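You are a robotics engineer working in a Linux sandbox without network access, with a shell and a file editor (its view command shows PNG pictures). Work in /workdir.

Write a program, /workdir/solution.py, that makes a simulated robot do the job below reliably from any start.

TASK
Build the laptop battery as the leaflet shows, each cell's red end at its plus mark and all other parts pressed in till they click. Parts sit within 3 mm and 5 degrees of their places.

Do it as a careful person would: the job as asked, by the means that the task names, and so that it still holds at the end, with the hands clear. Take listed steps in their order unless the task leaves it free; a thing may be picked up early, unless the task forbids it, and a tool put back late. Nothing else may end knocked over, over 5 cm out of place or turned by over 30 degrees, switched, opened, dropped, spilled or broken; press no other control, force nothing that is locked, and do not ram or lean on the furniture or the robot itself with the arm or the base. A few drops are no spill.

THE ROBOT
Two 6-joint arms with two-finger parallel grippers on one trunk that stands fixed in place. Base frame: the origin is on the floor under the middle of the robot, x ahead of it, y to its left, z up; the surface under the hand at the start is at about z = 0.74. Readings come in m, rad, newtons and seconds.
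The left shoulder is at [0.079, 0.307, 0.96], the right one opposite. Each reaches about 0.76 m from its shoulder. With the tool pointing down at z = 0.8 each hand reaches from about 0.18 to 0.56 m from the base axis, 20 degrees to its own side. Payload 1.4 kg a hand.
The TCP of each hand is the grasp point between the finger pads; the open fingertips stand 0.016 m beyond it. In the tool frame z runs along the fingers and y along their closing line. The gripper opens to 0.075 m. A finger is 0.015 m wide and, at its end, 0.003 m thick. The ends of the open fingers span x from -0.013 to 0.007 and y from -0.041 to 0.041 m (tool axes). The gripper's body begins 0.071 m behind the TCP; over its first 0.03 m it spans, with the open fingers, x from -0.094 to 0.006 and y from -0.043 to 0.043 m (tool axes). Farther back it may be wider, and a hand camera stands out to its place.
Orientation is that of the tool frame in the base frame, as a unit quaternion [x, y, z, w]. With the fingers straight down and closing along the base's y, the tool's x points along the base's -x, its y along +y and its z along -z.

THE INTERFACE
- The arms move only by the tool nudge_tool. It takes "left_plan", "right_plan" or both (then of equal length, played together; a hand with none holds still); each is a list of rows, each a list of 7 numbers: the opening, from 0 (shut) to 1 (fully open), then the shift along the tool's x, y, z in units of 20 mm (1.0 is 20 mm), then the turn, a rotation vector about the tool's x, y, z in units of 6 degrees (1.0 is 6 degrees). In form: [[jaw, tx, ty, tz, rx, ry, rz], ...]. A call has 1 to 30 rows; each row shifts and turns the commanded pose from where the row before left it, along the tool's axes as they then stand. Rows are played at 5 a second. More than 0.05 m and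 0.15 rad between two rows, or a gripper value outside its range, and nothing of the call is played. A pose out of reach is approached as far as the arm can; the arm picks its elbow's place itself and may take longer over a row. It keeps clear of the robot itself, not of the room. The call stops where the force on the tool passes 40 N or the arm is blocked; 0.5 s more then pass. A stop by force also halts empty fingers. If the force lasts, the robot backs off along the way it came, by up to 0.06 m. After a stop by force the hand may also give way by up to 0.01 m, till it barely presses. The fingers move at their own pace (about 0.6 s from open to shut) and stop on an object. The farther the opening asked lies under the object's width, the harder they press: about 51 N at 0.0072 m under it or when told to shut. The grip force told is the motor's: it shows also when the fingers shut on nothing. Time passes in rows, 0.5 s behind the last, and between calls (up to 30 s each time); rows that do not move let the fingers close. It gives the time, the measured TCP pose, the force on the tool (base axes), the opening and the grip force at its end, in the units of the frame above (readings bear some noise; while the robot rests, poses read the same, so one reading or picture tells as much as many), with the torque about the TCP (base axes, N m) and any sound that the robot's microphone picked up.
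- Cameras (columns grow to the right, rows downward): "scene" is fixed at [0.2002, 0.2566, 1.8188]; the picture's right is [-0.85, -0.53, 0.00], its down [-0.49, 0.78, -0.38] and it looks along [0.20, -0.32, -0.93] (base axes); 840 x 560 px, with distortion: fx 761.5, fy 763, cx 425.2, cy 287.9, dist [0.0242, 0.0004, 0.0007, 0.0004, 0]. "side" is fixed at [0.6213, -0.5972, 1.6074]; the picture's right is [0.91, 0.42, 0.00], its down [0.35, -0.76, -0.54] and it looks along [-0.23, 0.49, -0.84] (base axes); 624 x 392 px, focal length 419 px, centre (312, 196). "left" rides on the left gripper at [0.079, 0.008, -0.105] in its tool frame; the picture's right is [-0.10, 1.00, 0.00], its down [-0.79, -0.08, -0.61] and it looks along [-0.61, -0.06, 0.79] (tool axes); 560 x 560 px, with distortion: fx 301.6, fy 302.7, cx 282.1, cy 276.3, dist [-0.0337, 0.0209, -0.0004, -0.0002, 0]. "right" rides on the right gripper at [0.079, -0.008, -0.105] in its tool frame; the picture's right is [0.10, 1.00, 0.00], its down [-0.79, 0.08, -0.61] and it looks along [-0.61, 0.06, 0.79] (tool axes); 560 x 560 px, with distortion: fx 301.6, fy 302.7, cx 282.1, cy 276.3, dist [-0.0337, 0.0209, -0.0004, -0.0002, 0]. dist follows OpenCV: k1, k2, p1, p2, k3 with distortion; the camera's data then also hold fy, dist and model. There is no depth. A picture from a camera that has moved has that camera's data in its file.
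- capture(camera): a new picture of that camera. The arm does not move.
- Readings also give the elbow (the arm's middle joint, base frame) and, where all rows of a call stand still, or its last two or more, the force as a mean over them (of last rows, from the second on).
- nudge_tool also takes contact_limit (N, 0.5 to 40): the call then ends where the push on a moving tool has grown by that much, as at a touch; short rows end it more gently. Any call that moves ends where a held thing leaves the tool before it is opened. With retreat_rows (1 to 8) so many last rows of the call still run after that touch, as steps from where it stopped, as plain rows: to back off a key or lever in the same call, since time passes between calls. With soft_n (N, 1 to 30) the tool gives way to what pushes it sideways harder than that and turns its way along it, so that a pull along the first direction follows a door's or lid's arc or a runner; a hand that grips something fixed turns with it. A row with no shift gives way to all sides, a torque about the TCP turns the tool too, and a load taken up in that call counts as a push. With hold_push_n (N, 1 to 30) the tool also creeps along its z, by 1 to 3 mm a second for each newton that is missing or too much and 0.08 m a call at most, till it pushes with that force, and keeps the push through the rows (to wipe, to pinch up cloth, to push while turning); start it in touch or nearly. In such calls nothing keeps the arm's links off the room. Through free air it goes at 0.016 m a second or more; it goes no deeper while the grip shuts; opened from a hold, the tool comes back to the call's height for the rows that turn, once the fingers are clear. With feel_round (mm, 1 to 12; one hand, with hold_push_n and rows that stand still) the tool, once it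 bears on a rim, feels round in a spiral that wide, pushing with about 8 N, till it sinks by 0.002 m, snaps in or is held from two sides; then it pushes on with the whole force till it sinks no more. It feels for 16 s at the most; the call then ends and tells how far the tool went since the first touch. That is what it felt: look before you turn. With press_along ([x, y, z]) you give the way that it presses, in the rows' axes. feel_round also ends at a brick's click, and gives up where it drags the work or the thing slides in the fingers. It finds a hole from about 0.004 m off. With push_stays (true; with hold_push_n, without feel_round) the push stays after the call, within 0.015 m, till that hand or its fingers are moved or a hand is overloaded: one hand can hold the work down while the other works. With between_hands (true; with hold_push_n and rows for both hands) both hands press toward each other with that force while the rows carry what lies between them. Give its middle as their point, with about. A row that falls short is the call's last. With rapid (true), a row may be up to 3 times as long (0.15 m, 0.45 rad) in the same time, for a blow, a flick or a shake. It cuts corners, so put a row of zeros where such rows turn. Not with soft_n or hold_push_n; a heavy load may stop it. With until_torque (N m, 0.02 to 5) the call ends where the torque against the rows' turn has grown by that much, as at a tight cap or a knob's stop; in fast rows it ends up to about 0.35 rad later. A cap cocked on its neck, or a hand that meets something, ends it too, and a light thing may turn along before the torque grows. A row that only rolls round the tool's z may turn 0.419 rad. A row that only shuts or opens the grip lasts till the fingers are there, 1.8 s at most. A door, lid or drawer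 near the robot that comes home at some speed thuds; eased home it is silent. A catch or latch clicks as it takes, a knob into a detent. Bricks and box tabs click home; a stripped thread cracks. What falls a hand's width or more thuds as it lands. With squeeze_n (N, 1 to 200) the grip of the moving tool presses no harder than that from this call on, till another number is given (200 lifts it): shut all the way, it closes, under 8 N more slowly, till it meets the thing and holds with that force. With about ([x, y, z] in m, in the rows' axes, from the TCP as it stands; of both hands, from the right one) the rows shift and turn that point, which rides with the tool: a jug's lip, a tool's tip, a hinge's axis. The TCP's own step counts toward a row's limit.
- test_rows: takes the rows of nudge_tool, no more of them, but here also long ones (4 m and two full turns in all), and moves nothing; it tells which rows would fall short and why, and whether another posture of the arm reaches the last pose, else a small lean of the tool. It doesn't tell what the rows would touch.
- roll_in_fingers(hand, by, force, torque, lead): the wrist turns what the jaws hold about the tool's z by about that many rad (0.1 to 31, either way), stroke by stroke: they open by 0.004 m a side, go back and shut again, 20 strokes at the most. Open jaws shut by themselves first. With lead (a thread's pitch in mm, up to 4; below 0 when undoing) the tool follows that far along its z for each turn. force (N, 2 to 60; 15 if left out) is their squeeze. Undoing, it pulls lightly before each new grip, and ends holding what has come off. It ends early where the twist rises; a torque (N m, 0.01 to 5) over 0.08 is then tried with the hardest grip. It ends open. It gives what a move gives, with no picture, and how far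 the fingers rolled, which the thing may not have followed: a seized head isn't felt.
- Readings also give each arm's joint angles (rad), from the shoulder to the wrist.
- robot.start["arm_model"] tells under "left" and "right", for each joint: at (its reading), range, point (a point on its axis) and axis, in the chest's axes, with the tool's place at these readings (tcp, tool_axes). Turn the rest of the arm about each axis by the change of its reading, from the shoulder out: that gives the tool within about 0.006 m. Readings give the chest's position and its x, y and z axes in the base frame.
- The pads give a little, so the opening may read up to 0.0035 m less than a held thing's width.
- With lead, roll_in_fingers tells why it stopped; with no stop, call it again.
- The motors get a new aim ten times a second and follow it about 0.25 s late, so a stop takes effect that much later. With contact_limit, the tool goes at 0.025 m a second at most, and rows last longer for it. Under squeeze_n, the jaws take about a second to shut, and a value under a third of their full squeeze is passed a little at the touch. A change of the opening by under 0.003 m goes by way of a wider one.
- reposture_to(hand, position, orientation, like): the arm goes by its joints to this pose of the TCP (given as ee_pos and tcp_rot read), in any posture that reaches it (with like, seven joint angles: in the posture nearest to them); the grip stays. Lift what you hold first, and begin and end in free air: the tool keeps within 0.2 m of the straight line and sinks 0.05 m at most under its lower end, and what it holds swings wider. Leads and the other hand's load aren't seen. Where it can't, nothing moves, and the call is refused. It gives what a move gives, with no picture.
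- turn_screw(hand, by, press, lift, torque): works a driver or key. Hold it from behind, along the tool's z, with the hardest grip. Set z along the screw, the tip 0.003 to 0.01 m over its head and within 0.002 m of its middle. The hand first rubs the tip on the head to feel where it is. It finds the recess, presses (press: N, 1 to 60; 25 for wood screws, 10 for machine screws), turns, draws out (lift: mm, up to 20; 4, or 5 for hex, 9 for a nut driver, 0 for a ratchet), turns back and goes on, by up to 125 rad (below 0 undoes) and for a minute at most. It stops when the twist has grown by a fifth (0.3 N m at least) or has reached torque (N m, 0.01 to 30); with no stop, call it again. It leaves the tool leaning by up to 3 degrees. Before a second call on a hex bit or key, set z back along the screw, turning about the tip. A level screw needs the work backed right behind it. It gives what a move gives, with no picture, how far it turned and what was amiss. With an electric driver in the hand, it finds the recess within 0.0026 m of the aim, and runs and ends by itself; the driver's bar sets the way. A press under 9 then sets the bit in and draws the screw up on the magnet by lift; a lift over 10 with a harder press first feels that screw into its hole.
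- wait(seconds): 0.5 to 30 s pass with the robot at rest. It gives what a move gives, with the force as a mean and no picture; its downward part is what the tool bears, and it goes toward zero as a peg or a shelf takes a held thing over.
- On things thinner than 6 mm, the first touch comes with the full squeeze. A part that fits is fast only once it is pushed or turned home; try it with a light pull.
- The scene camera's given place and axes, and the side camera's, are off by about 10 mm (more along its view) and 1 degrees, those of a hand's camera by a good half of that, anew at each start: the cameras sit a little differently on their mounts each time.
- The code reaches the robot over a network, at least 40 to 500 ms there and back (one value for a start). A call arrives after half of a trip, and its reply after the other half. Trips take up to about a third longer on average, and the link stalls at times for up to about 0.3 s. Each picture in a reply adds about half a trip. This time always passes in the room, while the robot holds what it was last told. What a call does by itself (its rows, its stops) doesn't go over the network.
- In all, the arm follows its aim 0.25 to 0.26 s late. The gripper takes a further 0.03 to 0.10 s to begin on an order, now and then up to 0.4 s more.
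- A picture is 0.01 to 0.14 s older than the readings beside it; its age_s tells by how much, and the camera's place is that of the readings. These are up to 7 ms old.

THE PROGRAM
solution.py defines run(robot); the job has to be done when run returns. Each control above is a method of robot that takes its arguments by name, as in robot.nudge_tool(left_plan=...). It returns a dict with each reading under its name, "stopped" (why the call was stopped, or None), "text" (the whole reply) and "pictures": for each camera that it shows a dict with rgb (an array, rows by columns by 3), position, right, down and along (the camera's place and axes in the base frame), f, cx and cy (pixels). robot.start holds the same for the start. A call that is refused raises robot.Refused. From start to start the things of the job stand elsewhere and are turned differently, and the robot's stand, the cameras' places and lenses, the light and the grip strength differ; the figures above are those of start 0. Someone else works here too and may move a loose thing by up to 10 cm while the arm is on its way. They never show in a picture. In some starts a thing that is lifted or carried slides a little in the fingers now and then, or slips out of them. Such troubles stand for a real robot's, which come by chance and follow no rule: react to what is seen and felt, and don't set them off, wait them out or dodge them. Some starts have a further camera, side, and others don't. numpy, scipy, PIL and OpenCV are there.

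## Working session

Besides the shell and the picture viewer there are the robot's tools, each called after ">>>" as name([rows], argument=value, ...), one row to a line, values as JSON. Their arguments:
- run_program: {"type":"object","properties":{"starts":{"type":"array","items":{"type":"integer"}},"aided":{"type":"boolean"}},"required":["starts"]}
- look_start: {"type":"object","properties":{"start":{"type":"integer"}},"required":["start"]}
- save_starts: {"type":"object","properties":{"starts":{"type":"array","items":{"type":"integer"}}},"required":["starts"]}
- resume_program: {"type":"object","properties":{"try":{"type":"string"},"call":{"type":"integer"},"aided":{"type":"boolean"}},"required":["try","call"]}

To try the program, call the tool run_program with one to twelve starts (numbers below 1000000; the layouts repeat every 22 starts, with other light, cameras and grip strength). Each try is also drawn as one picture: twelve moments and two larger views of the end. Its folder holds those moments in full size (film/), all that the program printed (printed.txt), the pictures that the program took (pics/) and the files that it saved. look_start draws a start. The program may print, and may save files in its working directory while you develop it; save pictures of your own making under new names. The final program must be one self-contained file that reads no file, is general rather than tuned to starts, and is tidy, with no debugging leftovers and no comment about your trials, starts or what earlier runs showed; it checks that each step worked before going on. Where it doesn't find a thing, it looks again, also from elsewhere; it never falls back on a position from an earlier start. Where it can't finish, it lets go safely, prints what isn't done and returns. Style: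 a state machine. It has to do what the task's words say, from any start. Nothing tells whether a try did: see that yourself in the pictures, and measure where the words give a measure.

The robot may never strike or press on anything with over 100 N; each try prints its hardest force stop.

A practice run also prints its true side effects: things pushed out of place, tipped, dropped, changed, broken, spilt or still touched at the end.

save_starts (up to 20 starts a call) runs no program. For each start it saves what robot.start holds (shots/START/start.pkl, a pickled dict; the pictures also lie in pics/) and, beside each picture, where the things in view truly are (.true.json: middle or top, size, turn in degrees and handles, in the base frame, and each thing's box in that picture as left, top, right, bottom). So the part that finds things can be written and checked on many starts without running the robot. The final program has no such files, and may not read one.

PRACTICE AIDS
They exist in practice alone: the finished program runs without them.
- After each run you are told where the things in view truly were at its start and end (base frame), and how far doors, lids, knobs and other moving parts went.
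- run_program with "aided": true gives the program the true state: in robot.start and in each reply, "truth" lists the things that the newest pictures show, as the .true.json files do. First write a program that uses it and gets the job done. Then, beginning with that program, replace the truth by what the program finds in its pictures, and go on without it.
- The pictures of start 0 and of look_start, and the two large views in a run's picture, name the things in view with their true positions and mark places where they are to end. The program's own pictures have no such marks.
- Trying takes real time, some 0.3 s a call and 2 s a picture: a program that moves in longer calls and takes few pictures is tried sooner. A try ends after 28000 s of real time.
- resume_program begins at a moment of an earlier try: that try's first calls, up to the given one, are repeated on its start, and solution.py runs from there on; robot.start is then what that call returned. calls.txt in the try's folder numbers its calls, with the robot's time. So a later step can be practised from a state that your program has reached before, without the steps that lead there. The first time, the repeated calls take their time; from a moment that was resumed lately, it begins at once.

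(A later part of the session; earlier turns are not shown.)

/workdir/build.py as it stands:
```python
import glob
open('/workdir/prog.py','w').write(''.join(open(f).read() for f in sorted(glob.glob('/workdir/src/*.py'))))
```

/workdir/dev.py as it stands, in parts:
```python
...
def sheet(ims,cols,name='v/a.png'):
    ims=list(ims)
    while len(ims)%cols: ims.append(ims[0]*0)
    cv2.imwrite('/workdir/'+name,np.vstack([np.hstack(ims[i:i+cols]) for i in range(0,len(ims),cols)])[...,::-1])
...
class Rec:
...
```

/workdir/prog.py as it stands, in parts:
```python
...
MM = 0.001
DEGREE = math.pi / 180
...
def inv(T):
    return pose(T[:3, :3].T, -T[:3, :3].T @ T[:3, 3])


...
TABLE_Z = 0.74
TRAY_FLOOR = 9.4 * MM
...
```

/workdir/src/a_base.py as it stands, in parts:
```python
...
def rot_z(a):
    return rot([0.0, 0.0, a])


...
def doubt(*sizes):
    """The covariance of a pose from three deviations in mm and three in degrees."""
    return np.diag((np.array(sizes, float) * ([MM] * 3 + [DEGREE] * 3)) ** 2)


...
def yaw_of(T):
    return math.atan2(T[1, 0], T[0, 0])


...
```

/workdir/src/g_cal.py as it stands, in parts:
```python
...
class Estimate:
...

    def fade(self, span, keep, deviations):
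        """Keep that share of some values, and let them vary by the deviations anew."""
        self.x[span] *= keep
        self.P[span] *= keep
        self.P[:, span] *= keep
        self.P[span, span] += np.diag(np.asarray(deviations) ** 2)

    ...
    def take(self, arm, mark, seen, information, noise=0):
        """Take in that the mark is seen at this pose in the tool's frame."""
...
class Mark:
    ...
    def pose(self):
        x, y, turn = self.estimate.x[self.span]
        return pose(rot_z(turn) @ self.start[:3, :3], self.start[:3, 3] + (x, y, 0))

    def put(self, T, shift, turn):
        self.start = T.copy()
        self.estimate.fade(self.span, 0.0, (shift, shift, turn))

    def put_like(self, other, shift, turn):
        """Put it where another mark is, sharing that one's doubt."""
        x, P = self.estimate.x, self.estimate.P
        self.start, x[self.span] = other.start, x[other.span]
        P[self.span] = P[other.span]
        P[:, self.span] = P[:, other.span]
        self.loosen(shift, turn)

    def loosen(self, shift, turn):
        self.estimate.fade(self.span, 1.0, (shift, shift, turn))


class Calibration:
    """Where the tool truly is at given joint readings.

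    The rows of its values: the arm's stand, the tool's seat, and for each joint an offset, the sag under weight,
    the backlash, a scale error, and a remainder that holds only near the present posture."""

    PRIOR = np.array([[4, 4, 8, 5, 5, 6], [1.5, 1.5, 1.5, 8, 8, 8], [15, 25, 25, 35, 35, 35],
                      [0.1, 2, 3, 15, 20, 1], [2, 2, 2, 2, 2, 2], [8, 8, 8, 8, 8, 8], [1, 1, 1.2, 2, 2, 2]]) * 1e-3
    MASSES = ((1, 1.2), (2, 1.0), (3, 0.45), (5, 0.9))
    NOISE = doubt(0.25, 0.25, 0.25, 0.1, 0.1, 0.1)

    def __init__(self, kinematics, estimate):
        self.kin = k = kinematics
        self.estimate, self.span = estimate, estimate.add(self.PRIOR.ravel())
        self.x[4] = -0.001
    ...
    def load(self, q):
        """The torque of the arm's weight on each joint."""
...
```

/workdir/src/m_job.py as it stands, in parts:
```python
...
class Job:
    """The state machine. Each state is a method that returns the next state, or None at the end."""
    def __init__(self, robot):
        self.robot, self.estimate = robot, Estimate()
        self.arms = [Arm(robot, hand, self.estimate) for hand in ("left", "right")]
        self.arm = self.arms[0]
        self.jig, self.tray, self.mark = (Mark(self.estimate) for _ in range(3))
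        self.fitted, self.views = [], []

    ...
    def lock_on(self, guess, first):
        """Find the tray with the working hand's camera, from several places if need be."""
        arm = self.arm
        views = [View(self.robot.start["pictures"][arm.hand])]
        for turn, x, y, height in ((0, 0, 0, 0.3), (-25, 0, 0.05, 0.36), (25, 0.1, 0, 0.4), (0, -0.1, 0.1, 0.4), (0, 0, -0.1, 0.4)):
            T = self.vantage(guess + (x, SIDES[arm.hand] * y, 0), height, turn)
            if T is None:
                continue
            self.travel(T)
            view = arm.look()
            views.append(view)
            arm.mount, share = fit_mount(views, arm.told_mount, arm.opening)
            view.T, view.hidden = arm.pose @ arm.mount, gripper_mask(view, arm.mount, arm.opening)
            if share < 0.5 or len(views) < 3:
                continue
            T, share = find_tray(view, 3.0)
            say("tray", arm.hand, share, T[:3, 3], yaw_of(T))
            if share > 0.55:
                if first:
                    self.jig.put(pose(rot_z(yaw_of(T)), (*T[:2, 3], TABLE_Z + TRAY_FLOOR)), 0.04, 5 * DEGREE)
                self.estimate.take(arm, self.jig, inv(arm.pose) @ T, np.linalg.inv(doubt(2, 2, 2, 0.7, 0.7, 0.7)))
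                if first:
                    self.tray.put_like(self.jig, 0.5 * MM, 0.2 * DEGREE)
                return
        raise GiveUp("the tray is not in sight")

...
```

>>> run_program(starts=[2,7], aided=true)

```text
start 2: the program ran to its end; ended at 115 s after 68 calls; force stops 0; side effects: none; picture: runs/020_start2/film.png
truly, at the start (base frame, m): green cell middle [0.251, 0.184, 0.749], turned -176.0 degrees; green cell middle [0.298, 0.257, 0.753], turned -75.0 degrees; green cell middle [0.364, 0.33, 0.749], turned 180.0 degrees; green cell middle [0.428, 0.185, 0.753], turned 119.0 degrees; green cell middle [0.544, 0.179, 0.749], turned 174.0 degrees; green cell middle [0.613, 0.24, 0.749], turned 138.0 degrees; orange contact plate middle [0.539, -0.177, 0.753], turned -76.0 degrees; orange contact plate middle [0.416, -0.23, 0.749], turned 74.0 degrees; orange contact plate middle [0.31, -0.042, 0.749], turned -10.0 degrees; orange contact plate middle [0.338, -0.144, 0.749], turned 159.0 degrees; green protection board middle [0.3, 0.106, 0.748], turned -47.0 degrees; white connector block middle [0.257, -0.063, 0.749], turned 170.0 degrees; blue charge gauge middle [0.242, 0.081, 0.748], turned 101.0 degrees; yellow heat sensor middle [0.382, 0.157, 0.748], turned 158.0 degrees; black battery lid middle [0.57, 0.021, 0.749], turned -89.0 degrees; red locking tab middle [0.261, -0.117, 0.748], turned 97.0 degrees
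truly, at the end (base frame, m): green cell middle [0.251, 0.184, 0.749], turned -176.0 degrees; green cell middle [0.298, 0.257, 0.753], turned -75.0 degrees; green cell middle [0.364, 0.33, 0.749], turned 180.0 degrees; green cell middle [0.428, 0.185, 0.753], turned 119.0 degrees; green cell middle [0.544, 0.179, 0.749], turned 174.0 degrees; green cell middle [0.613, 0.24, 0.749], turned 138.0 degrees; orange contact plate middle [0.539, -0.177, 0.753], turned -76.0 degrees; orange contact plate middle [0.416, -0.23, 0.749], turned 74.0 degrees; orange contact plate middle [0.31, -0.042, 0.749], turned -10.0 degrees; orange contact plate middle [0.338, -0.144, 0.749], turned 159.0 degrees; green protection board middle [0.3, 0.106, 0.748], turned -47.0 degrees; white connector block middle [0.257, -0.063, 0.749], turned 170.0 degrees; blue charge gauge middle [0.242, 0.081, 0.748], turned 101.0 degrees; yellow heat sensor middle [0.382, 0.157, 0.748], turned 158.0 degrees; black battery lid middle [0.57, 0.021, 0.749], turned -89.0 degrees; red locking tab middle [0.261, -0.117, 0.748], turned 97.0 degrees
scene 0.25226586102719034 [0.3492 0.3425 0.7508]
tray right 0.9211746522411128 [0.3969 0.0149 0.754 ] 0.07903637562849312
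0.85 0.88 r [ 0.36 -0.06  0.89] [-2.4  0.4  0.2 -0.  -0.7  0. ] [ 0.3969 -0.0007]
0.78 0.70 r [ 0.39 -0.08  0.82] [-0.6 -0.1 -0.1  0.2 -0.  -0. ] [0.3964 0.0013]
0.69 0.85 r [0.4 0.  0.8] [-0.7 -0.5 -0.   0.1 -0.1  0.1] [0.3981 0.0026]
0.75 0.93 r [ 0.4  -0.04  0.8 ] [-0.5 -2.3 -0.1  0.  -0.2 -0.2] [0.3976 0.0037]
0.81 0.84 r [ 0.4  -0.09  0.81] [ 0.8 -0.2 -0.1  0.1  0.   0.2] [0.3949 0.0056]
0.79 0.64 r [ 0.4  -0.02  0.8 ] [ 0.2 -0.3 -0.1  0.  -0.   0. ] [0.3944 0.0056]
balance [0.915  0.9246 1.0005] [0.0409 0.0365 0.0391]
0.88 0.84 r [ 0.26 -0.08  0.91] [-1.2 -3.2 -0.8 -0.1  0.1 -0. ] [0.3896 0.008 ]
0.74 0.76 r [ 0.39 -0.1   0.92] [-0.3  0.1 -0.2  0.  -0.  -0. ] [0.3882 0.0081]
0.92 0.68 r [ 0.48 -0.12  0.94] [ 0.  -0.8  0.  -0.   0.   0. ] [0.3872 0.0081]
0.00 1.00 r [ 0.51 -0.15  0.96] [ 1.   0.1 -0.  -0.   0.1 -0. ] [0.3876 0.0084]
0.00 0.00 r [ 0.54 -0.3   0.95] [ 0.  0.  0.  0.  0. -0.] [0.3876 0.0084]
0.93 1.00 r [ 0.47 -0.3   0.94] [-1.2  1.4 -0.1  0.  -0.1 -0.2] [0.3831 0.0055]
0.80 0.93 r [ 0.41 -0.29  0.92] [-1.   2.1 -0.9  0.1 -0.1 -0.1] [0.383  0.0063]
0.89 0.85 r [ 0.27 -0.29  0.91] [-1.8 -0.2  0.2 -0.1  0.3  0.1] [0.3814 0.007 ]
tray left 0.7426229508196721 [ 0.4171 -0.0079  0.757 ] 0.0181499899667466
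0.79 0.85 l [0.34 0.07 0.89] [-0.   0.1 -0.1  0.  -0.   0. ] [0.3849 0.003 ]
0.79 0.68 l [0.37 0.08 0.82] [ 0.2 -0.2 -0.1  0.  -0.1 -0. ] [0.386 0.002]
0.66 0.81 l [0.38 0.01 0.8 ] [-0.6  0.   0.  -0.  -0.2  0. ] [0.3864 0.002 ]
0.70 0.93 l [0.38 0.05 0.8 ] [-0.   0.4  0.  -0.  -0.2  0. ] [0.3865 0.002 ]
0.79 0.93 l [0.38 0.11 0.81] [ 0.4  0.4 -0.2 -0.1 -0.  -0.1] [0.3854 0.0015]
0.83 0.63 l [0.38 0.03 0.8 ] [ 0.1  0.1  0.   0.1 -0.  -0. ] [0.3853 0.0015]
balance [0.9256 0.937  0.9899] [0.054  0.0569 0.0591]
0.87 0.88 l [0.25 0.08 0.91] [-1.1  1.4 -0.7  0.1  0.1  0.1] [0.3838 0.0012]
0.73 0.73 l [0.39 0.1  0.91] [-0.2 -0.6  0.  -0.  -0.   0. ] [0.3829 0.0016]
0.89 0.65 l [0.47 0.12 0.94] [-0.1  0.4  0.3  0.   0.   0. ] [0.3824 0.0018]
0.59 0.62 l [0.5  0.15 0.96] [-0. -0. -0.  0. -0.  0.] [0.3824 0.0018]
0.00 0.00 l [0.49 0.31 0.97] [ 0.  0.  0. -0. -0. -0.] [0.3824 0.0018]
0.72 1.00 l [0.49 0.3  0.93] [-0.9 -1.1 -0.2 -0.  -0.2  0.2] [0.3813 0.0037]
0.84 0.89 l [0.41 0.3  0.91] [-0.3 -0.8 -0.5 -0.  -0.1  0.1] [0.3808 0.004 ]
0.92 0.97 l [0.26 0.3  0.91] [-1.2 -0.4  0.1  0.   0.2  0.1] [0.3807 0.0042]

start 7: the program ran to its end; ended at 128 s after 68 calls; force stops 0; side effects: none; picture: runs/020_start7/film.png
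truly, at the start (base frame, m): green cell middle [0.354, 0.132, 0.751], turned -153.0 degrees; green cell middle [0.435, 0.196, 0.749], turned 144.0 degrees; green cell middle [0.484, 0.125, 0.753], turned -90.0 degrees; green cell middle [0.526, 0.125, 0.753], turned -90.0 degrees; green cell middle [0.517, 0.191, 0.749], turned 177.0 degrees; green cell middle [0.568, 0.13, 0.753], turned -90.0 degrees; orange contact plate middle [0.352, -0.346, 0.749], turned 133.0 degrees; orange contact plate middle [0.385, -0.158, 0.749], turned 18.0 degrees; orange contact plate middle [0.448, -0.017, 0.749], turned 151.0 degrees; orange contact plate middle [0.765, -0.336, 0.749], turned 15.0 degrees; green protection board middle [0.344, -0.022, 0.748], turned 88.0 degrees; white connector block middle [0.441, -0.278, 0.749], turned -127.0 degrees; blue charge gauge middle [0.341, -0.277, 0.748], turned 85.0 degrees; yellow heat sensor middle [0.377, 0.073, 0.748], turned 51.0 degrees; black battery lid middle [0.63, -0.065, 0.749], turned -90.0 degrees; red locking tab middle [0.505, -0.306, 0.748], turned 38.0 degrees
truly, at the end (base frame, m): green cell middle [0.354, 0.132, 0.751], turned -153.0 degrees; green cell middle [0.435, 0.196, 0.749], turned 144.0 degrees; green cell middle [0.484, 0.125, 0.753], turned -90.0 degrees; green cell middle [0.526, 0.125, 0.753], turned -90.0 degrees; green cell middle [0.517, 0.191, 0.749], turned 177.0 degrees; green cell middle [0.568, 0.13, 0.753], turned -90.0 degrees; orange contact plate middle [0.352, -0.346, 0.749], turned 133.0 degrees; orange contact plate middle [0.385, -0.158, 0.749], turned 18.0 degrees; orange contact plate middle [0.448, -0.017, 0.749], turned 151.0 degrees; orange contact plate middle [0.765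, -0.336, 0.749], turned 15.0 degrees; green protection board middle [0.344, -0.022, 0.748], turned 88.0 degrees; white connector block middle [0.441, -0.278, 0.749], turned -127.0 degrees; blue charge gauge middle [0.341, -0.277, 0.748], turned 85.0 degrees; yellow heat sensor middle [0.377, 0.073, 0.748], turned 51.0 degrees; black battery lid middle [0.63, -0.065, 0.749], turned -90.0 degrees; red locking tab middle [0.505, -0.306, 0.748], turned 38.0 degrees
244648318 [ 0.4911 -0.1165  0.7419] -0.012585834107198116
0.84 0.91 r [ 0.48 -0.16  0.89] [-2.3 -0.2  0.   0.  -0.5  0. ] [ 0.5172 -0.099 ]
0.83 0.69 r [ 0.51 -0.18  0.83] [ 0.2  0.2 -0.  -0.1 -0.1 -0.1] [ 0.5168 -0.0982]
0.68 0.88 r [ 0.52 -0.1   0.8 ] [-1.  -0.5  0.1  0.1 -0.2  0.2] [ 0.5159 -0.0968]
0.76 0.95 r [ 0.52 -0.15  0.8 ] [ 0.5 -1.  -0.2  0.  -0.2 -0. ] [ 0.516  -0.0961]
0.81 0.91 r [ 0.52 -0.2   0.81] [ 0.6 -0.2  0.1  0.1  0.   0.2] [ 0.5148 -0.095 ]
0.83 0.77 r [ 0.52 -0.14  0.8 ] [-0.2  0.4  0.2 -0.1 -0.   0.1] [ 0.5152 -0.0949]
balance [1.0073 1.0546 1.0476] [0.0686 0.0828 0.0839]
0.86 0.92 r [ 0.39 -0.21  0.9 ] [-1.9 -1.3 -1.  -0.1  0.2  0.1] [ 0.5141 -0.0924]
0.87 0.91 r [ 0.48 -0.22  0.94] [-0.2  0.6 -0.3  0.  -0.1 -0. ] [ 0.514  -0.0909]
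0.76 0.92 r [ 0.54 -0.23  0.95] [-0.9  0.6 -0.2  0.   0.  -0. ] [ 0.5126 -0.0926]
1.00 1.00 r [ 0.58 -0.24  0.97] [ 0.2 -0.1  0.  -0.   0.   0. ] [ 0.5129 -0.0928]
0.00 0.00 r [ 0.58 -0.39  0.97] [ 0.  0.  0.  0. -0.  0.] [ 0.5129 -0.0928]
0.79 1.00 r [ 0.54 -0.39  0.95] [-0.7  0.6  0.2  0.  -0.1 -0.1] [ 0.5109 -0.0929]
0.69 0.98 r [ 0.47 -0.4   0.93] [-0.4  0.9 -0.6  0.  -0.1 -0.1] [ 0.5107 -0.0928]
0.86 0.99 r [ 0.38 -0.41  0.91] [-1.7  1.6 -0.4  0.1 -0.  -0.1] [ 0.508  -0.0927]
tray left 0.9294670846394985 [ 0.4952 -0.0959  0.7437] -0.052909358112339266
0.88 0.94 l [0.42 0.01 0.89] [-0.6  1.9 -1.1  0.   0.8 -0.1] [ 0.5101 -0.0982]
0.78 0.77 l [0.46 0.01 0.82] [-0.4 -0.1  0.4 -0.3  0.  -0.1] [ 0.51   -0.0988]
0.82 0.96 l [ 0.45 -0.04  0.79] [ 0.2  0.1 -0.1 -0.1  0.  -0.1] [ 0.5101 -0.0999]
0.74 0.92 l [ 0.5  -0.04  0.8 ] [-0.3 -0.1  0.2 -0.  -0.2  0.1] [ 0.5089 -0.0997]
0.74 0.92 l [0.48 0.02 0.81] [-0.7 -0.8 -0.   0.2 -0.   0.2] [ 0.5065 -0.099 ]
0.82 0.60 l [ 0.49 -0.04  0.8 ] [ 0.   0.1  0.1  0.  -0.   0. ] [ 0.5064 -0.0993]
balance [0.9468 1.0186 1.026 ] [0.0453 0.0492 0.0422]
0.86 0.98 l [0.35 0.01 0.91] [-1.2  1.3 -0.5  0.1  0.1  0.1] [ 0.5052 -0.0995]
0.90 0.94 l [0.45 0.05 0.94] [-0.8 -0.2  1.3  0.2  0.1 -0. ] [ 0.505  -0.0988]
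0.81 0.98 l [0.51 0.07 0.96] [-0.4 -0.4 -0.2 -0.1 -0.   0. ] [ 0.5041 -0.098 ]
0.80 0.95 l [0.53 0.11 0.98] [-0.3 -0.1 -0.2 -0.   0.   0. ] [ 0.5034 -0.0971]
0.00 1.00 l [0.57 0.24 0.97] [-1.1  0.1  1.5 -0.1  0.2  0.2] [ 0.5022 -0.096 ]
0.81 0.97 l [0.54 0.22 0.95] [-0.5 -0.6  0.1 -0.  -0.   0.1] [ 0.502  -0.0963]
0.90 0.93 l [0.48 0.21 0.92] [-0.1 -0.1  0.1 -0.  -0.   0. ] [ 0.5019 -0.0963]
0.86 0.97 l [0.38 0.2  0.9 ] [-0.6 -0.3 -0.2 -0.1 -0.   0. ] [ 0.5014 -0.0959]
```

```bash
cd /workdir && python3 - <<'EOF'
def sub(f,a,b,n=1):
    s=open(f).read(); assert a in s,(f,a); open(f,'w').write(s.replace(a,b,n))
s=open('src/g_cal.py').read()
a=s.index("    def put_like("); b=s.index("    def loosen(self")
open('src/g_cal.py','w').write(s[:a]+s[b:])
sub('src/g_cal.py','''    def fade(self''','''    def share(self, spans, covariance):
        """Let several groups of values be off by one and the same amount."""
        for a in spans:
            for b in spans:
                self.P[a.start:a.start + 6, b.start:b.start + 6] += covariance

    def fade(self''')
sub('src/m_job.py','''                    self.jig.put(pose(rot_z(yaw_of(T)), (*T[:2, 3], TABLE_Z + TRAY_FLOOR)), 0.04, 5 * DEGREE)
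                self.estimate.take(arm, self.jig, inv(arm.pose) @ T, np.linalg.inv(doubt(2, 2, 2, 0.7, 0.7, 0.7)))
                if first:
                    self.tray.put_like(self.jig, 0.5 * MM, 0.2 * DEGREE)
''','''                    self.jig.put(pose(rot_z(yaw_of(T)), (*T[:2, 3], TABLE_Z + TRAY_FLOOR)), 0, 0)
                    self.tray.put(self.jig.pose, 0.5 * MM, 0.2 * DEGREE)
                self.estimate.take(arm, self.jig, inv(arm.pose) @ T, np.linalg.inv(doubt(2, 2, 2, 0.7, 0.7, 0.7)))
''')
sub('src/m_job.py','''        self.arm = self.arms[0]
''','''        self.estimate.share([arm.calibration.span for arm in self.arms], doubt(40, 40, 8, 0.3, 0.3, 5))
        self.arm = self.arms[0]
''')
sub('src/g_cal.py',"[[4, 4, 8, 5, 5, 6],","[[3, 3, 3, 4, 4, 5],")
EOF
cat > solution.py <<'EOF'
exec(open('/workdir/dev.py').read())
def run(robot):
    robot=Rec(robot); job=Job(robot); log=open('log.txt','w'); prog.say=lambda *a:print(*a,file=log,flush=True); t0=time.time()
    job.run(job.survey)
    for v in job.views: v.tone=None; v.rgb=v.rgb.astype(np.float16)
    pickle.dump(dict(views=job.views,jig=job.jig.pose,tray=job.tray.pose,mounts=[a.mount for a in job.arms],cal=[a.calibration.x for a in job.arms]),open('survey.pkl','wb')); print(len(job.views),time.time()-t0,time.process_time())
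EOF
```

```text
(no output)
```

>>> run_program(starts=[1,5,9,11,13,16], aided=true)

```text
start 1: the program ran to its end; ended at 145 s after 68 calls; force stops 0; side effects: none; picture: runs/021_start1/film.png
truly, at the start (base frame, m): green cell middle [0.25, 0.07, 0.749], turned -178.0 degrees; green cell middle [0.268, 0.245, 0.749], turned -125.0 degrees; green cell middle [0.331, 0.218, 0.752], turned -84.0 degrees; green cell middle [0.376, 0.175, 0.753], turned -90.0 degrees; green cell middle [0.418, 0.175, 0.753], turned -90.0 degrees; green cell middle [0.531, 0.207, 0.749], turned -29.0 degrees; orange contact plate middle [0.536, -0.22, 0.749], turned 80.0 degrees; orange contact plate middle [0.336, -0.25, 0.749], turned 94.0 degrees; orange contact plate middle [0.284, -0.215, 0.749], turned 114.0 degrees; orange contact plate middle [0.417, -0.335, 0.749], turned -51.0 degrees; green protection board middle [0.202, -0.145, 0.748], turned 53.0 degrees; white connector block middle [0.357, -0.295, 0.749], turned -8.0 degrees; blue charge gauge middle [0.276, 0.032, 0.748], turned 155.0 degrees; yellow heat sensor middle [0.293, -0.172, 0.748], turned -6.0 degrees; black battery lid middle [0.519, -0.016, 0.749], turned -84.0 degrees; red locking tab middle [0.283, -0.277, 0.748], turned -39.0 degrees
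truly, at the end (base frame, m): green cell middle [0.25, 0.07, 0.749], turned -178.0 degrees; green cell middle [0.268, 0.245, 0.749], turned -125.0 degrees; green cell middle [0.331, 0.218, 0.752], turned -84.0 degrees; green cell middle [0.376, 0.175, 0.753], turned -90.0 degrees; green cell middle [0.418, 0.175, 0.753], turned -90.0 degrees; green cell middle [0.531, 0.207, 0.749], turned -29.0 degrees; orange contact plate middle [0.536, -0.22, 0.749], turned 80.0 degrees; orange contact plate middle [0.336, -0.25, 0.749], turned 94.0 degrees; orange contact plate middle [0.284, -0.215, 0.749], turned 114.0 degrees; orange contact plate middle [0.417, -0.335, 0.749], turned -51.0 degrees; green protection board middle [0.202, -0.145, 0.748], turned 53.0 degrees; white connector block middle [0.357, -0.295, 0.749], turned -8.0 degrees; blue charge gauge middle [0.276, 0.032, 0.748], turned 155.0 degrees; yellow heat sensor middle [0.293, -0.172, 0.748], turned -6.0 degrees; black battery lid middle [0.519, -0.016, 0.749], turned -84.0 degrees; red locking tab middle [0.283, -0.277, 0.748], turned -39.0 degrees
16 104.31498384475708 16.831120798

start 5: the program ran to its end; ended at 133 s after 68 calls; force stops 0; side effects: none; picture: runs/021_start5/film.png
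truly, at the start (base frame, m): green cell middle [0.374, 0.241, 0.749], turned 39.0 degrees; green cell middle [0.442, 0.175, 0.753], turned -90.0 degrees; green cell middle [0.484, 0.175, 0.753], turned -90.0 degrees; green cell middle [0.526, 0.175, 0.753], turned -90.0 degrees; green cell middle [0.592, 0.144, 0.753], turned -123.0 degrees; green cell middle [0.695, 0.224, 0.749], turned 2.0 degrees; orange contact plate middle [0.551, -0.25, 0.749], turned -176.0 degrees; orange contact plate middle [0.559, -0.303, 0.749], turned -101.0 degrees; orange contact plate middle [0.36, -0.265, 0.749], turned 178.0 degrees; orange contact plate middle [0.695, -0.187, 0.749], turned 179.0 degrees; green protection board middle [0.472, -0.3, 0.748], turned 60.0 degrees; white connector block middle [0.416, -0.014, 0.749], turned 71.0 degrees; blue charge gauge middle [0.715, -0.287, 0.748], turned -21.0 degrees; yellow heat sensor middle [0.325, -0.141, 0.748], turned 105.0 degrees; black battery lid middle [0.63, -0.015, 0.749], turned -90.0 degrees; red locking tab middle [0.572, -0.103, 0.748], turned 152.0 degrees
truly, at the end (base frame, m): green cell middle [0.374, 0.241, 0.749], turned 39.0 degrees; green cell middle [0.442, 0.175, 0.753], turned -90.0 degrees; green cell middle [0.484, 0.175, 0.753], turned -90.0 degrees; green cell middle [0.526, 0.175, 0.753], turned -90.0 degrees; green cell middle [0.592, 0.144, 0.753], turned -123.0 degrees; green cell middle [0.695, 0.224, 0.749], turned 2.0 degrees; orange contact plate middle [0.551, -0.25, 0.749], turned -176.0 degrees; orange contact plate middle [0.559, -0.303, 0.749], turned -101.0 degrees; orange contact plate middle [0.36, -0.265, 0.749], turned 178.0 degrees; orange contact plate middle [0.695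, -0.187, 0.749], turned 179.0 degrees; green protection board middle [0.472, -0.3, 0.748], turned 60.0 degrees; white connector block middle [0.416, -0.014, 0.749], turned 71.0 degrees; blue charge gauge middle [0.715, -0.287, 0.748], turned -21.0 degrees; yellow heat sensor middle [0.325, -0.141, 0.748], turned 105.0 degrees; black battery lid middle [0.63, -0.015, 0.749], turned -90.0 degrees; red locking tab middle [0.572, -0.103, 0.748], turned 152.0 degrees
16 101.97610235214233 17.644910921

start 9: the program ran to its end; ended at 131 s after 68 calls; force stops 0; side effects: none; picture: runs/021_start9/film.png
truly, at the start (base frame, m): green cell middle [0.322, 0.25, 0.749], turned -31.0 degrees; green cell middle [0.257, 0.08, 0.749], turned -79.0 degrees; green cell middle [0.363, 0.244, 0.749], turned 90.0 degrees; green cell middle [0.403, 0.185, 0.753], turned 102.0 degrees; green cell middle [0.468, 0.175, 0.753], turned -90.0 degrees; green cell middle [0.584, 0.21, 0.749], turned -30.0 degrees; orange contact plate middle [0.611, -0.21, 0.749], turned -156.0 degrees; orange contact plate middle [0.37, -0.314, 0.749], turned -16.0 degrees; orange contact plate middle [0.262, -0.243, 0.749], turned 138.0 degrees; orange contact plate middle [0.478, -0.011, 0.749], turned -20.0 degrees; green protection board middle [0.407, -0.283, 0.748], turned -97.0 degrees; white connector block middle [0.337, -0.017, 0.749], turned -167.0 degrees; blue charge gauge middle [0.302, -0.126, 0.748], turned 5.0 degrees; yellow heat sensor middle [0.326, -0.065, 0.748], turned 37.0 degrees; black battery lid middle [0.537, -0.006, 0.749], turned -91.0 degrees; red locking tab middle [0.648, -0.337, 0.748], turned 18.0 degrees
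truly, at the end (base frame, m): green cell middle [0.322, 0.25, 0.749], turned -31.0 degrees; green cell middle [0.257, 0.08, 0.749], turned -79.0 degrees; green cell middle [0.363, 0.244, 0.749], turned 90.0 degrees; green cell middle [0.403, 0.185, 0.753], turned 102.0 degrees; green cell middle [0.468, 0.175, 0.753], turned -90.0 degrees; green cell middle [0.584, 0.21, 0.749], turned -30.0 degrees; orange contact plate middle [0.611, -0.21, 0.749], turned -156.0 degrees; orange contact plate middle [0.37, -0.314, 0.749], turned -16.0 degrees; orange contact plate middle [0.262, -0.243, 0.749], turned 138.0 degrees; orange contact plate middle [0.478, -0.011, 0.749], turned -20.0 degrees; green protection board middle [0.407, -0.283, 0.748], turned -97.0 degrees; white connector block middle [0.337, -0.017, 0.749], turned -167.0 degrees; blue charge gauge middle [0.302, -0.126, 0.748], turned 5.0 degrees; yellow heat sensor middle [0.326, -0.065, 0.748], turned 37.0 degrees; black battery lid middle [0.537, -0.006, 0.749], turned -91.0 degrees; red locking tab middle [0.648, -0.337, 0.748], turned 18.0 degrees
16 98.19638061523438 17.981760328

start 11: the program ran to its end; ended at 126 s after 68 calls; force stops 0; side effects: none; picture: runs/021_start11/film.png
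truly, at the start (base frame, m): green cell middle [0.365, 0.028, 0.749], turned -40.0 degrees; green cell middle [0.436, 0.084, 0.749], turned 122.0 degrees; green cell middle [0.454, 0.194, 0.754], turned -151.0 degrees; green cell middle [0.526, 0.175, 0.753], turned -90.0 degrees; green cell middle [0.568, 0.195, 0.753], turned -90.0 degrees; green cell middle [0.631, 0.209, 0.753], turned 59.0 degrees; orange contact plate middle [0.568, -0.12, 0.749], turned 18.0 degrees; orange contact plate middle [0.415, -0.196, 0.749], turned -17.0 degrees; orange contact plate middle [0.461, -0.267, 0.749], turned -88.0 degrees; orange contact plate middle [0.725, -0.183, 0.749], turned 133.0 degrees; green protection board middle [0.339, 0.231, 0.748], turned -158.0 degrees; white connector block middle [0.421, -0.339, 0.749], turned 168.0 degrees; blue charge gauge middle [0.567, -0.245, 0.748], turned 84.0 degrees; yellow heat sensor middle [0.415, -0.12, 0.748], turned 16.0 degrees; black battery lid middle [0.648, -0.005, 0.749], turned -100.0 degrees; red locking tab middle [0.356, -0.137, 0.748], turned -121.0 degrees
truly, at the end (base frame, m): green cell middle [0.365, 0.028, 0.749], turned -40.0 degrees; green cell middle [0.436, 0.084, 0.749], turned 122.0 degrees; green cell middle [0.454, 0.194, 0.754], turned -151.0 degrees; green cell middle [0.526, 0.175, 0.753], turned -90.0 degrees; green cell middle [0.568, 0.195, 0.753], turned -90.0 degrees; green cell middle [0.631, 0.209, 0.753], turned 59.0 degrees; orange contact plate middle [0.568, -0.12, 0.749], turned 18.0 degrees; orange contact plate middle [0.415, -0.196, 0.749], turned -17.0 degrees; orange contact plate middle [0.461, -0.267, 0.749], turned -88.0 degrees; orange contact plate middle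 [0.725, -0.183, 0.749], turned 133.0 degrees; green protection board middle [0.339, 0.231, 0.748], turned -158.0 degrees; white connector block middle [0.421, -0.339, 0.749], turned 168.0 degrees; blue charge gauge middle [0.567, -0.245, 0.748], turned 84.0 degrees; yellow heat sensor middle [0.415, -0.12, 0.748], turned 16.0 degrees; black battery lid middle [0.648, -0.005, 0.749], turned -100.0 degrees; red locking tab middle [0.356, -0.137, 0.748], turned -121.0 degrees
16 101.8558783531189 17.302702257

start 13: the program ran to its end; ended at 133 s after 68 calls; force stops 0; side effects: none; picture: runs/021_start13/film.png
truly, at the start (base frame, m): green cell middle [0.348, 0.312, 0.749], turned 111.0 degrees; green cell middle [0.412, 0.226, 0.752], turned -66.0 degrees; green cell middle [0.459, 0.34, 0.749], turned 165.0 degrees; green cell middle [0.474, 0.239, 0.752], turned -66.0 degrees; green cell middle [0.568, 0.275, 0.753], turned -90.0 degrees; green cell middle [0.63, 0.346, 0.749], turned -21.0 degrees; orange contact plate middle [0.361, -0.126, 0.749], turned -91.0 degrees; orange contact plate middle [0.747, -0.208, 0.749], turned 18.0 degrees; orange contact plate middle [0.473, -0.133, 0.749], turned 105.0 degrees; orange contact plate middle [0.569, -0.006, 0.749], turned 137.0 degrees; green protection board middle [0.358, -0.247, 0.748], turned -2.0 degrees; white connector block middle [0.429, 0.014, 0.749], turned 73.0 degrees; blue charge gauge middle [0.523, -0.136, 0.748], turned 60.0 degrees; yellow heat sensor middle [0.333, 0.011, 0.748], turned 55.0 degrees; black battery lid middle [0.648, 0.096, 0.749], turned -82.0 degrees; red locking tab middle [0.477, -0.17, 0.748], turned 53.0 degrees
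truly, at the end (base frame, m): green cell middle [0.348, 0.312, 0.749], turned 111.0 degrees; green cell middle [0.412, 0.226, 0.752], turned -66.0 degrees; green cell middle [0.459, 0.34, 0.749], turned 165.0 degrees; green cell middle [0.474, 0.239, 0.752], turned -66.0 degrees; green cell middle [0.568, 0.275, 0.753], turned -90.0 degrees; green cell middle [0.63, 0.346, 0.749], turned -21.0 degrees; orange contact plate middle [0.361, -0.126, 0.749], turned -91.0 degrees; orange contact plate middle [0.747, -0.208, 0.749], turned 18.0 degrees; orange contact plate middle [0.473, -0.133, 0.749], turned 105.0 degrees; orange contact plate middle [0.569, -0.006, 0.749], turned 137.0 degrees; green protection board middle [0.358, -0.247, 0.748], turned -2.0 degrees; white connector block middle [0.429, 0.014, 0.749], turned 73.0 degrees; blue charge gauge middle [0.523, -0.136, 0.748], turned 60.0 degrees; yellow heat sensor middle [0.333, 0.011, 0.748], turned 55.0 degrees; black battery lid middle [0.648, 0.096, 0.749], turned -82.0 degrees; red locking tab middle [0.477, -0.17, 0.748], turned 53.0 degrees
16 103.60934376716614 18.574114634

start 16: the program ran to its end; ended at 116 s after 68 calls; force stops 0; side effects: none; picture: runs/021_start16/film.png
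truly, at the start (base frame, m): green cell middle [0.372, 0.023, 0.749], turned 163.0 degrees; green cell middle [0.442, 0.125, 0.753], turned -90.0 degrees; green cell middle [0.484, 0.125, 0.753], turned -90.0 degrees; green cell middle [0.551, 0.168, 0.752], turned -40.0 degrees; green cell middle [0.651, 0.164, 0.749], turned -79.0 degrees; green cell middle [0.677, 0.137, 0.749], turned -106.0 degrees; orange contact plate middle [0.68, 0.078, 0.749], turned 113.0 degrees; orange contact plate middle [0.416, -0.133, 0.749], turned 43.0 degrees; orange contact plate middle [0.569, -0.187, 0.749], turned 43.0 degrees; orange contact plate middle [0.367, -0.176, 0.749], turned 110.0 degrees; green protection board middle [0.344, 0.114, 0.748], turned -114.0 degrees; white connector block middle [0.561, -0.288, 0.749], turned 106.0 degrees; blue charge gauge middle [0.358, -0.102, 0.748], turned -146.0 degrees; yellow heat sensor middle [0.381, 0.181, 0.748], turned -158.0 degrees; black battery lid middle [0.63, -0.065, 0.749], turned -90.0 degrees; red locking tab middle [0.35, -0.26, 0.748], turned -21.0 degrees
truly, at the end (base frame, m): green cell middle [0.372, 0.023, 0.749], turned 163.0 degrees; green cell middle [0.442, 0.125, 0.753], turned -90.0 degrees; green cell middle [0.484, 0.125, 0.753], turned -90.0 degrees; green cell middle [0.551, 0.168, 0.752], turned -40.0 degrees; green cell middle [0.651, 0.164, 0.749], turned -79.0 degrees; green cell middle [0.677, 0.137, 0.749], turned -106.0 degrees; orange contact plate middle [0.68, 0.078, 0.749], turned 113.0 degrees; orange contact plate middle [0.416, -0.133, 0.749], turned 43.0 degrees; orange contact plate middle [0.569, -0.187, 0.749], turned 43.0 degrees; orange contact plate middle [0.367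, -0.176, 0.749], turned 110.0 degrees; green protection board middle [0.344, 0.114, 0.748], turned -114.0 degrees; white connector block middle [0.561, -0.288, 0.749], turned 106.0 degrees; blue charge gauge middle [0.358, -0.102, 0.748], turned -146.0 degrees; yellow heat sensor middle [0.381, 0.181, 0.748], turned -158.0 degrees; black battery lid middle [0.63, -0.065, 0.749], turned -90.0 degrees; red locking tab middle [0.35, -0.26, 0.748], turned -21.0 degrees
16 96.78127336502075 17.770697432
```

```bash
cd /workdir; tail -n 9 runs/021*/log.txt | cut -c1-100; df -h /workdir | tail -1; du -sh runs
```

```text
==> runs/021_start1/log.txt <==
scene 0.6080870917573873 [ 0.3607 -0.0397  0.7731]
tray right 0.8819875776397516 [ 0.3631 -0.0534  0.7498] -0.0064414389332308935
balance [1.0063 1.1    1.1335] [0.0528 0.0565 0.0586]
tray left 0.7609375 [ 0.377 -0.059  0.749] 0.01672965666947013
balance [1.1348 1.1957 1.2267] [0.0916 0.0963 0.0941]

==> runs/021_start11/log.txt <==
scene 0.3197080291970803 [0.4451 0.3607 0.7489]
tray right 0.8674521354933726 [ 0.5046 -0.0298  0.7568] 0.038906720666462107
balance [1.0669 1.0732 1.0824] [0.0201 0.0142 0.0128]
tray left 0.8222565687789799 [ 0.5343 -0.0428  0.7609] 0.01131329726061742
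balance [0.9878 1.0235 1.0264] [0.041  0.0438 0.0366]

==> runs/021_start13/log.txt <==
scene 0.7040816326530612 [0.505  0.0548 0.7591]
tray right 0.9502262443438914 [0.5052 0.0465 0.7516] 0.05767239567569589
balance [1.2214 1.2537 1.3464] [0.078  0.0809 0.0892]
tray left 0.8810641627543035 [0.5067 0.0409 0.7418] 0.0423060637158042
balance [1.2907 1.2502 1.327 ] [0.0574 0.0592 0.0534]

==> runs/021_start16/log.txt <==
scene 0.9311424100156495 [ 0.5227 -0.1068  0.7832]
tray right 0.9537037037037037 [ 0.4927 -0.1013  0.7476] 0.012803466859701603
balance [1.0667 1.084  1.1503] [0.0472 0.0461 0.0505]
tray left 0.9105180533751962 [ 0.4959 -0.1022  0.7543] -0.027099669463847332
balance [1.06   1.084  1.1702] [0.0809 0.0749 0.0814]

==> runs/021_start5/log.txt <==
scene 0.8823529411764706 [ 0.5036 -0.0571  0.766 ]
tray right 0.9614197530864198 [ 0.5033 -0.0464  0.7521] -0.02845966947028882
balance [1.1526 1.185  1.1911] [0.06   0.061  0.0574]
tray left 0.9090909090909091 [ 0.5116 -0.0313  0.749 ] -0.008140856602267136
balance [1.0258 1.0235 1.0419] [0.044  0.0415 0.0417]

==> runs/021_start9/log.txt <==
scene 0.7225806451612903 [ 0.4193 -0.0678  0.7589]
tray right 0.9273570324574961 [ 0.4221 -0.035   0.7598] 0.023564831705111085
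balance [1.0462 1.0788 1.0658] [0.0712 0.0761 0.0701]
tray left 0.8710691823899371 [ 0.4421 -0.0155  0.7331] -0.005732438261963485
balance [1.127  1.1735 1.1597] [0.0549 0.0629 0.0584]
/dev/vda        252G  2.8G   79G   4% /
1.2G	runs
```

```bash
cd /workdir && export OMP_NUM_THREADS=1 && cat >> dev.py <<'EOF'
def survey(s):
    import glob
    d=pickle.load(open(sorted(glob.glob('/workdir/runs/*_start%d/survey.pkl'%s))[-1],'rb'))
    for v in d['views']: v.rgb=v.rgb.astype(np.float32); v.tone=np.sqrt(v.rgb+4)
    return d
def u8(v): return np.clip(v.rgb,0,255).astype(np.uint8)
EOF
python3 -c "
exec(open('dev.py').read())
d=survey(11); sheet([u8(d['views'][i])[:450] for i in (0,2,3,4,6,7,9,12,15)],3)"
```

```text
(no output)
```

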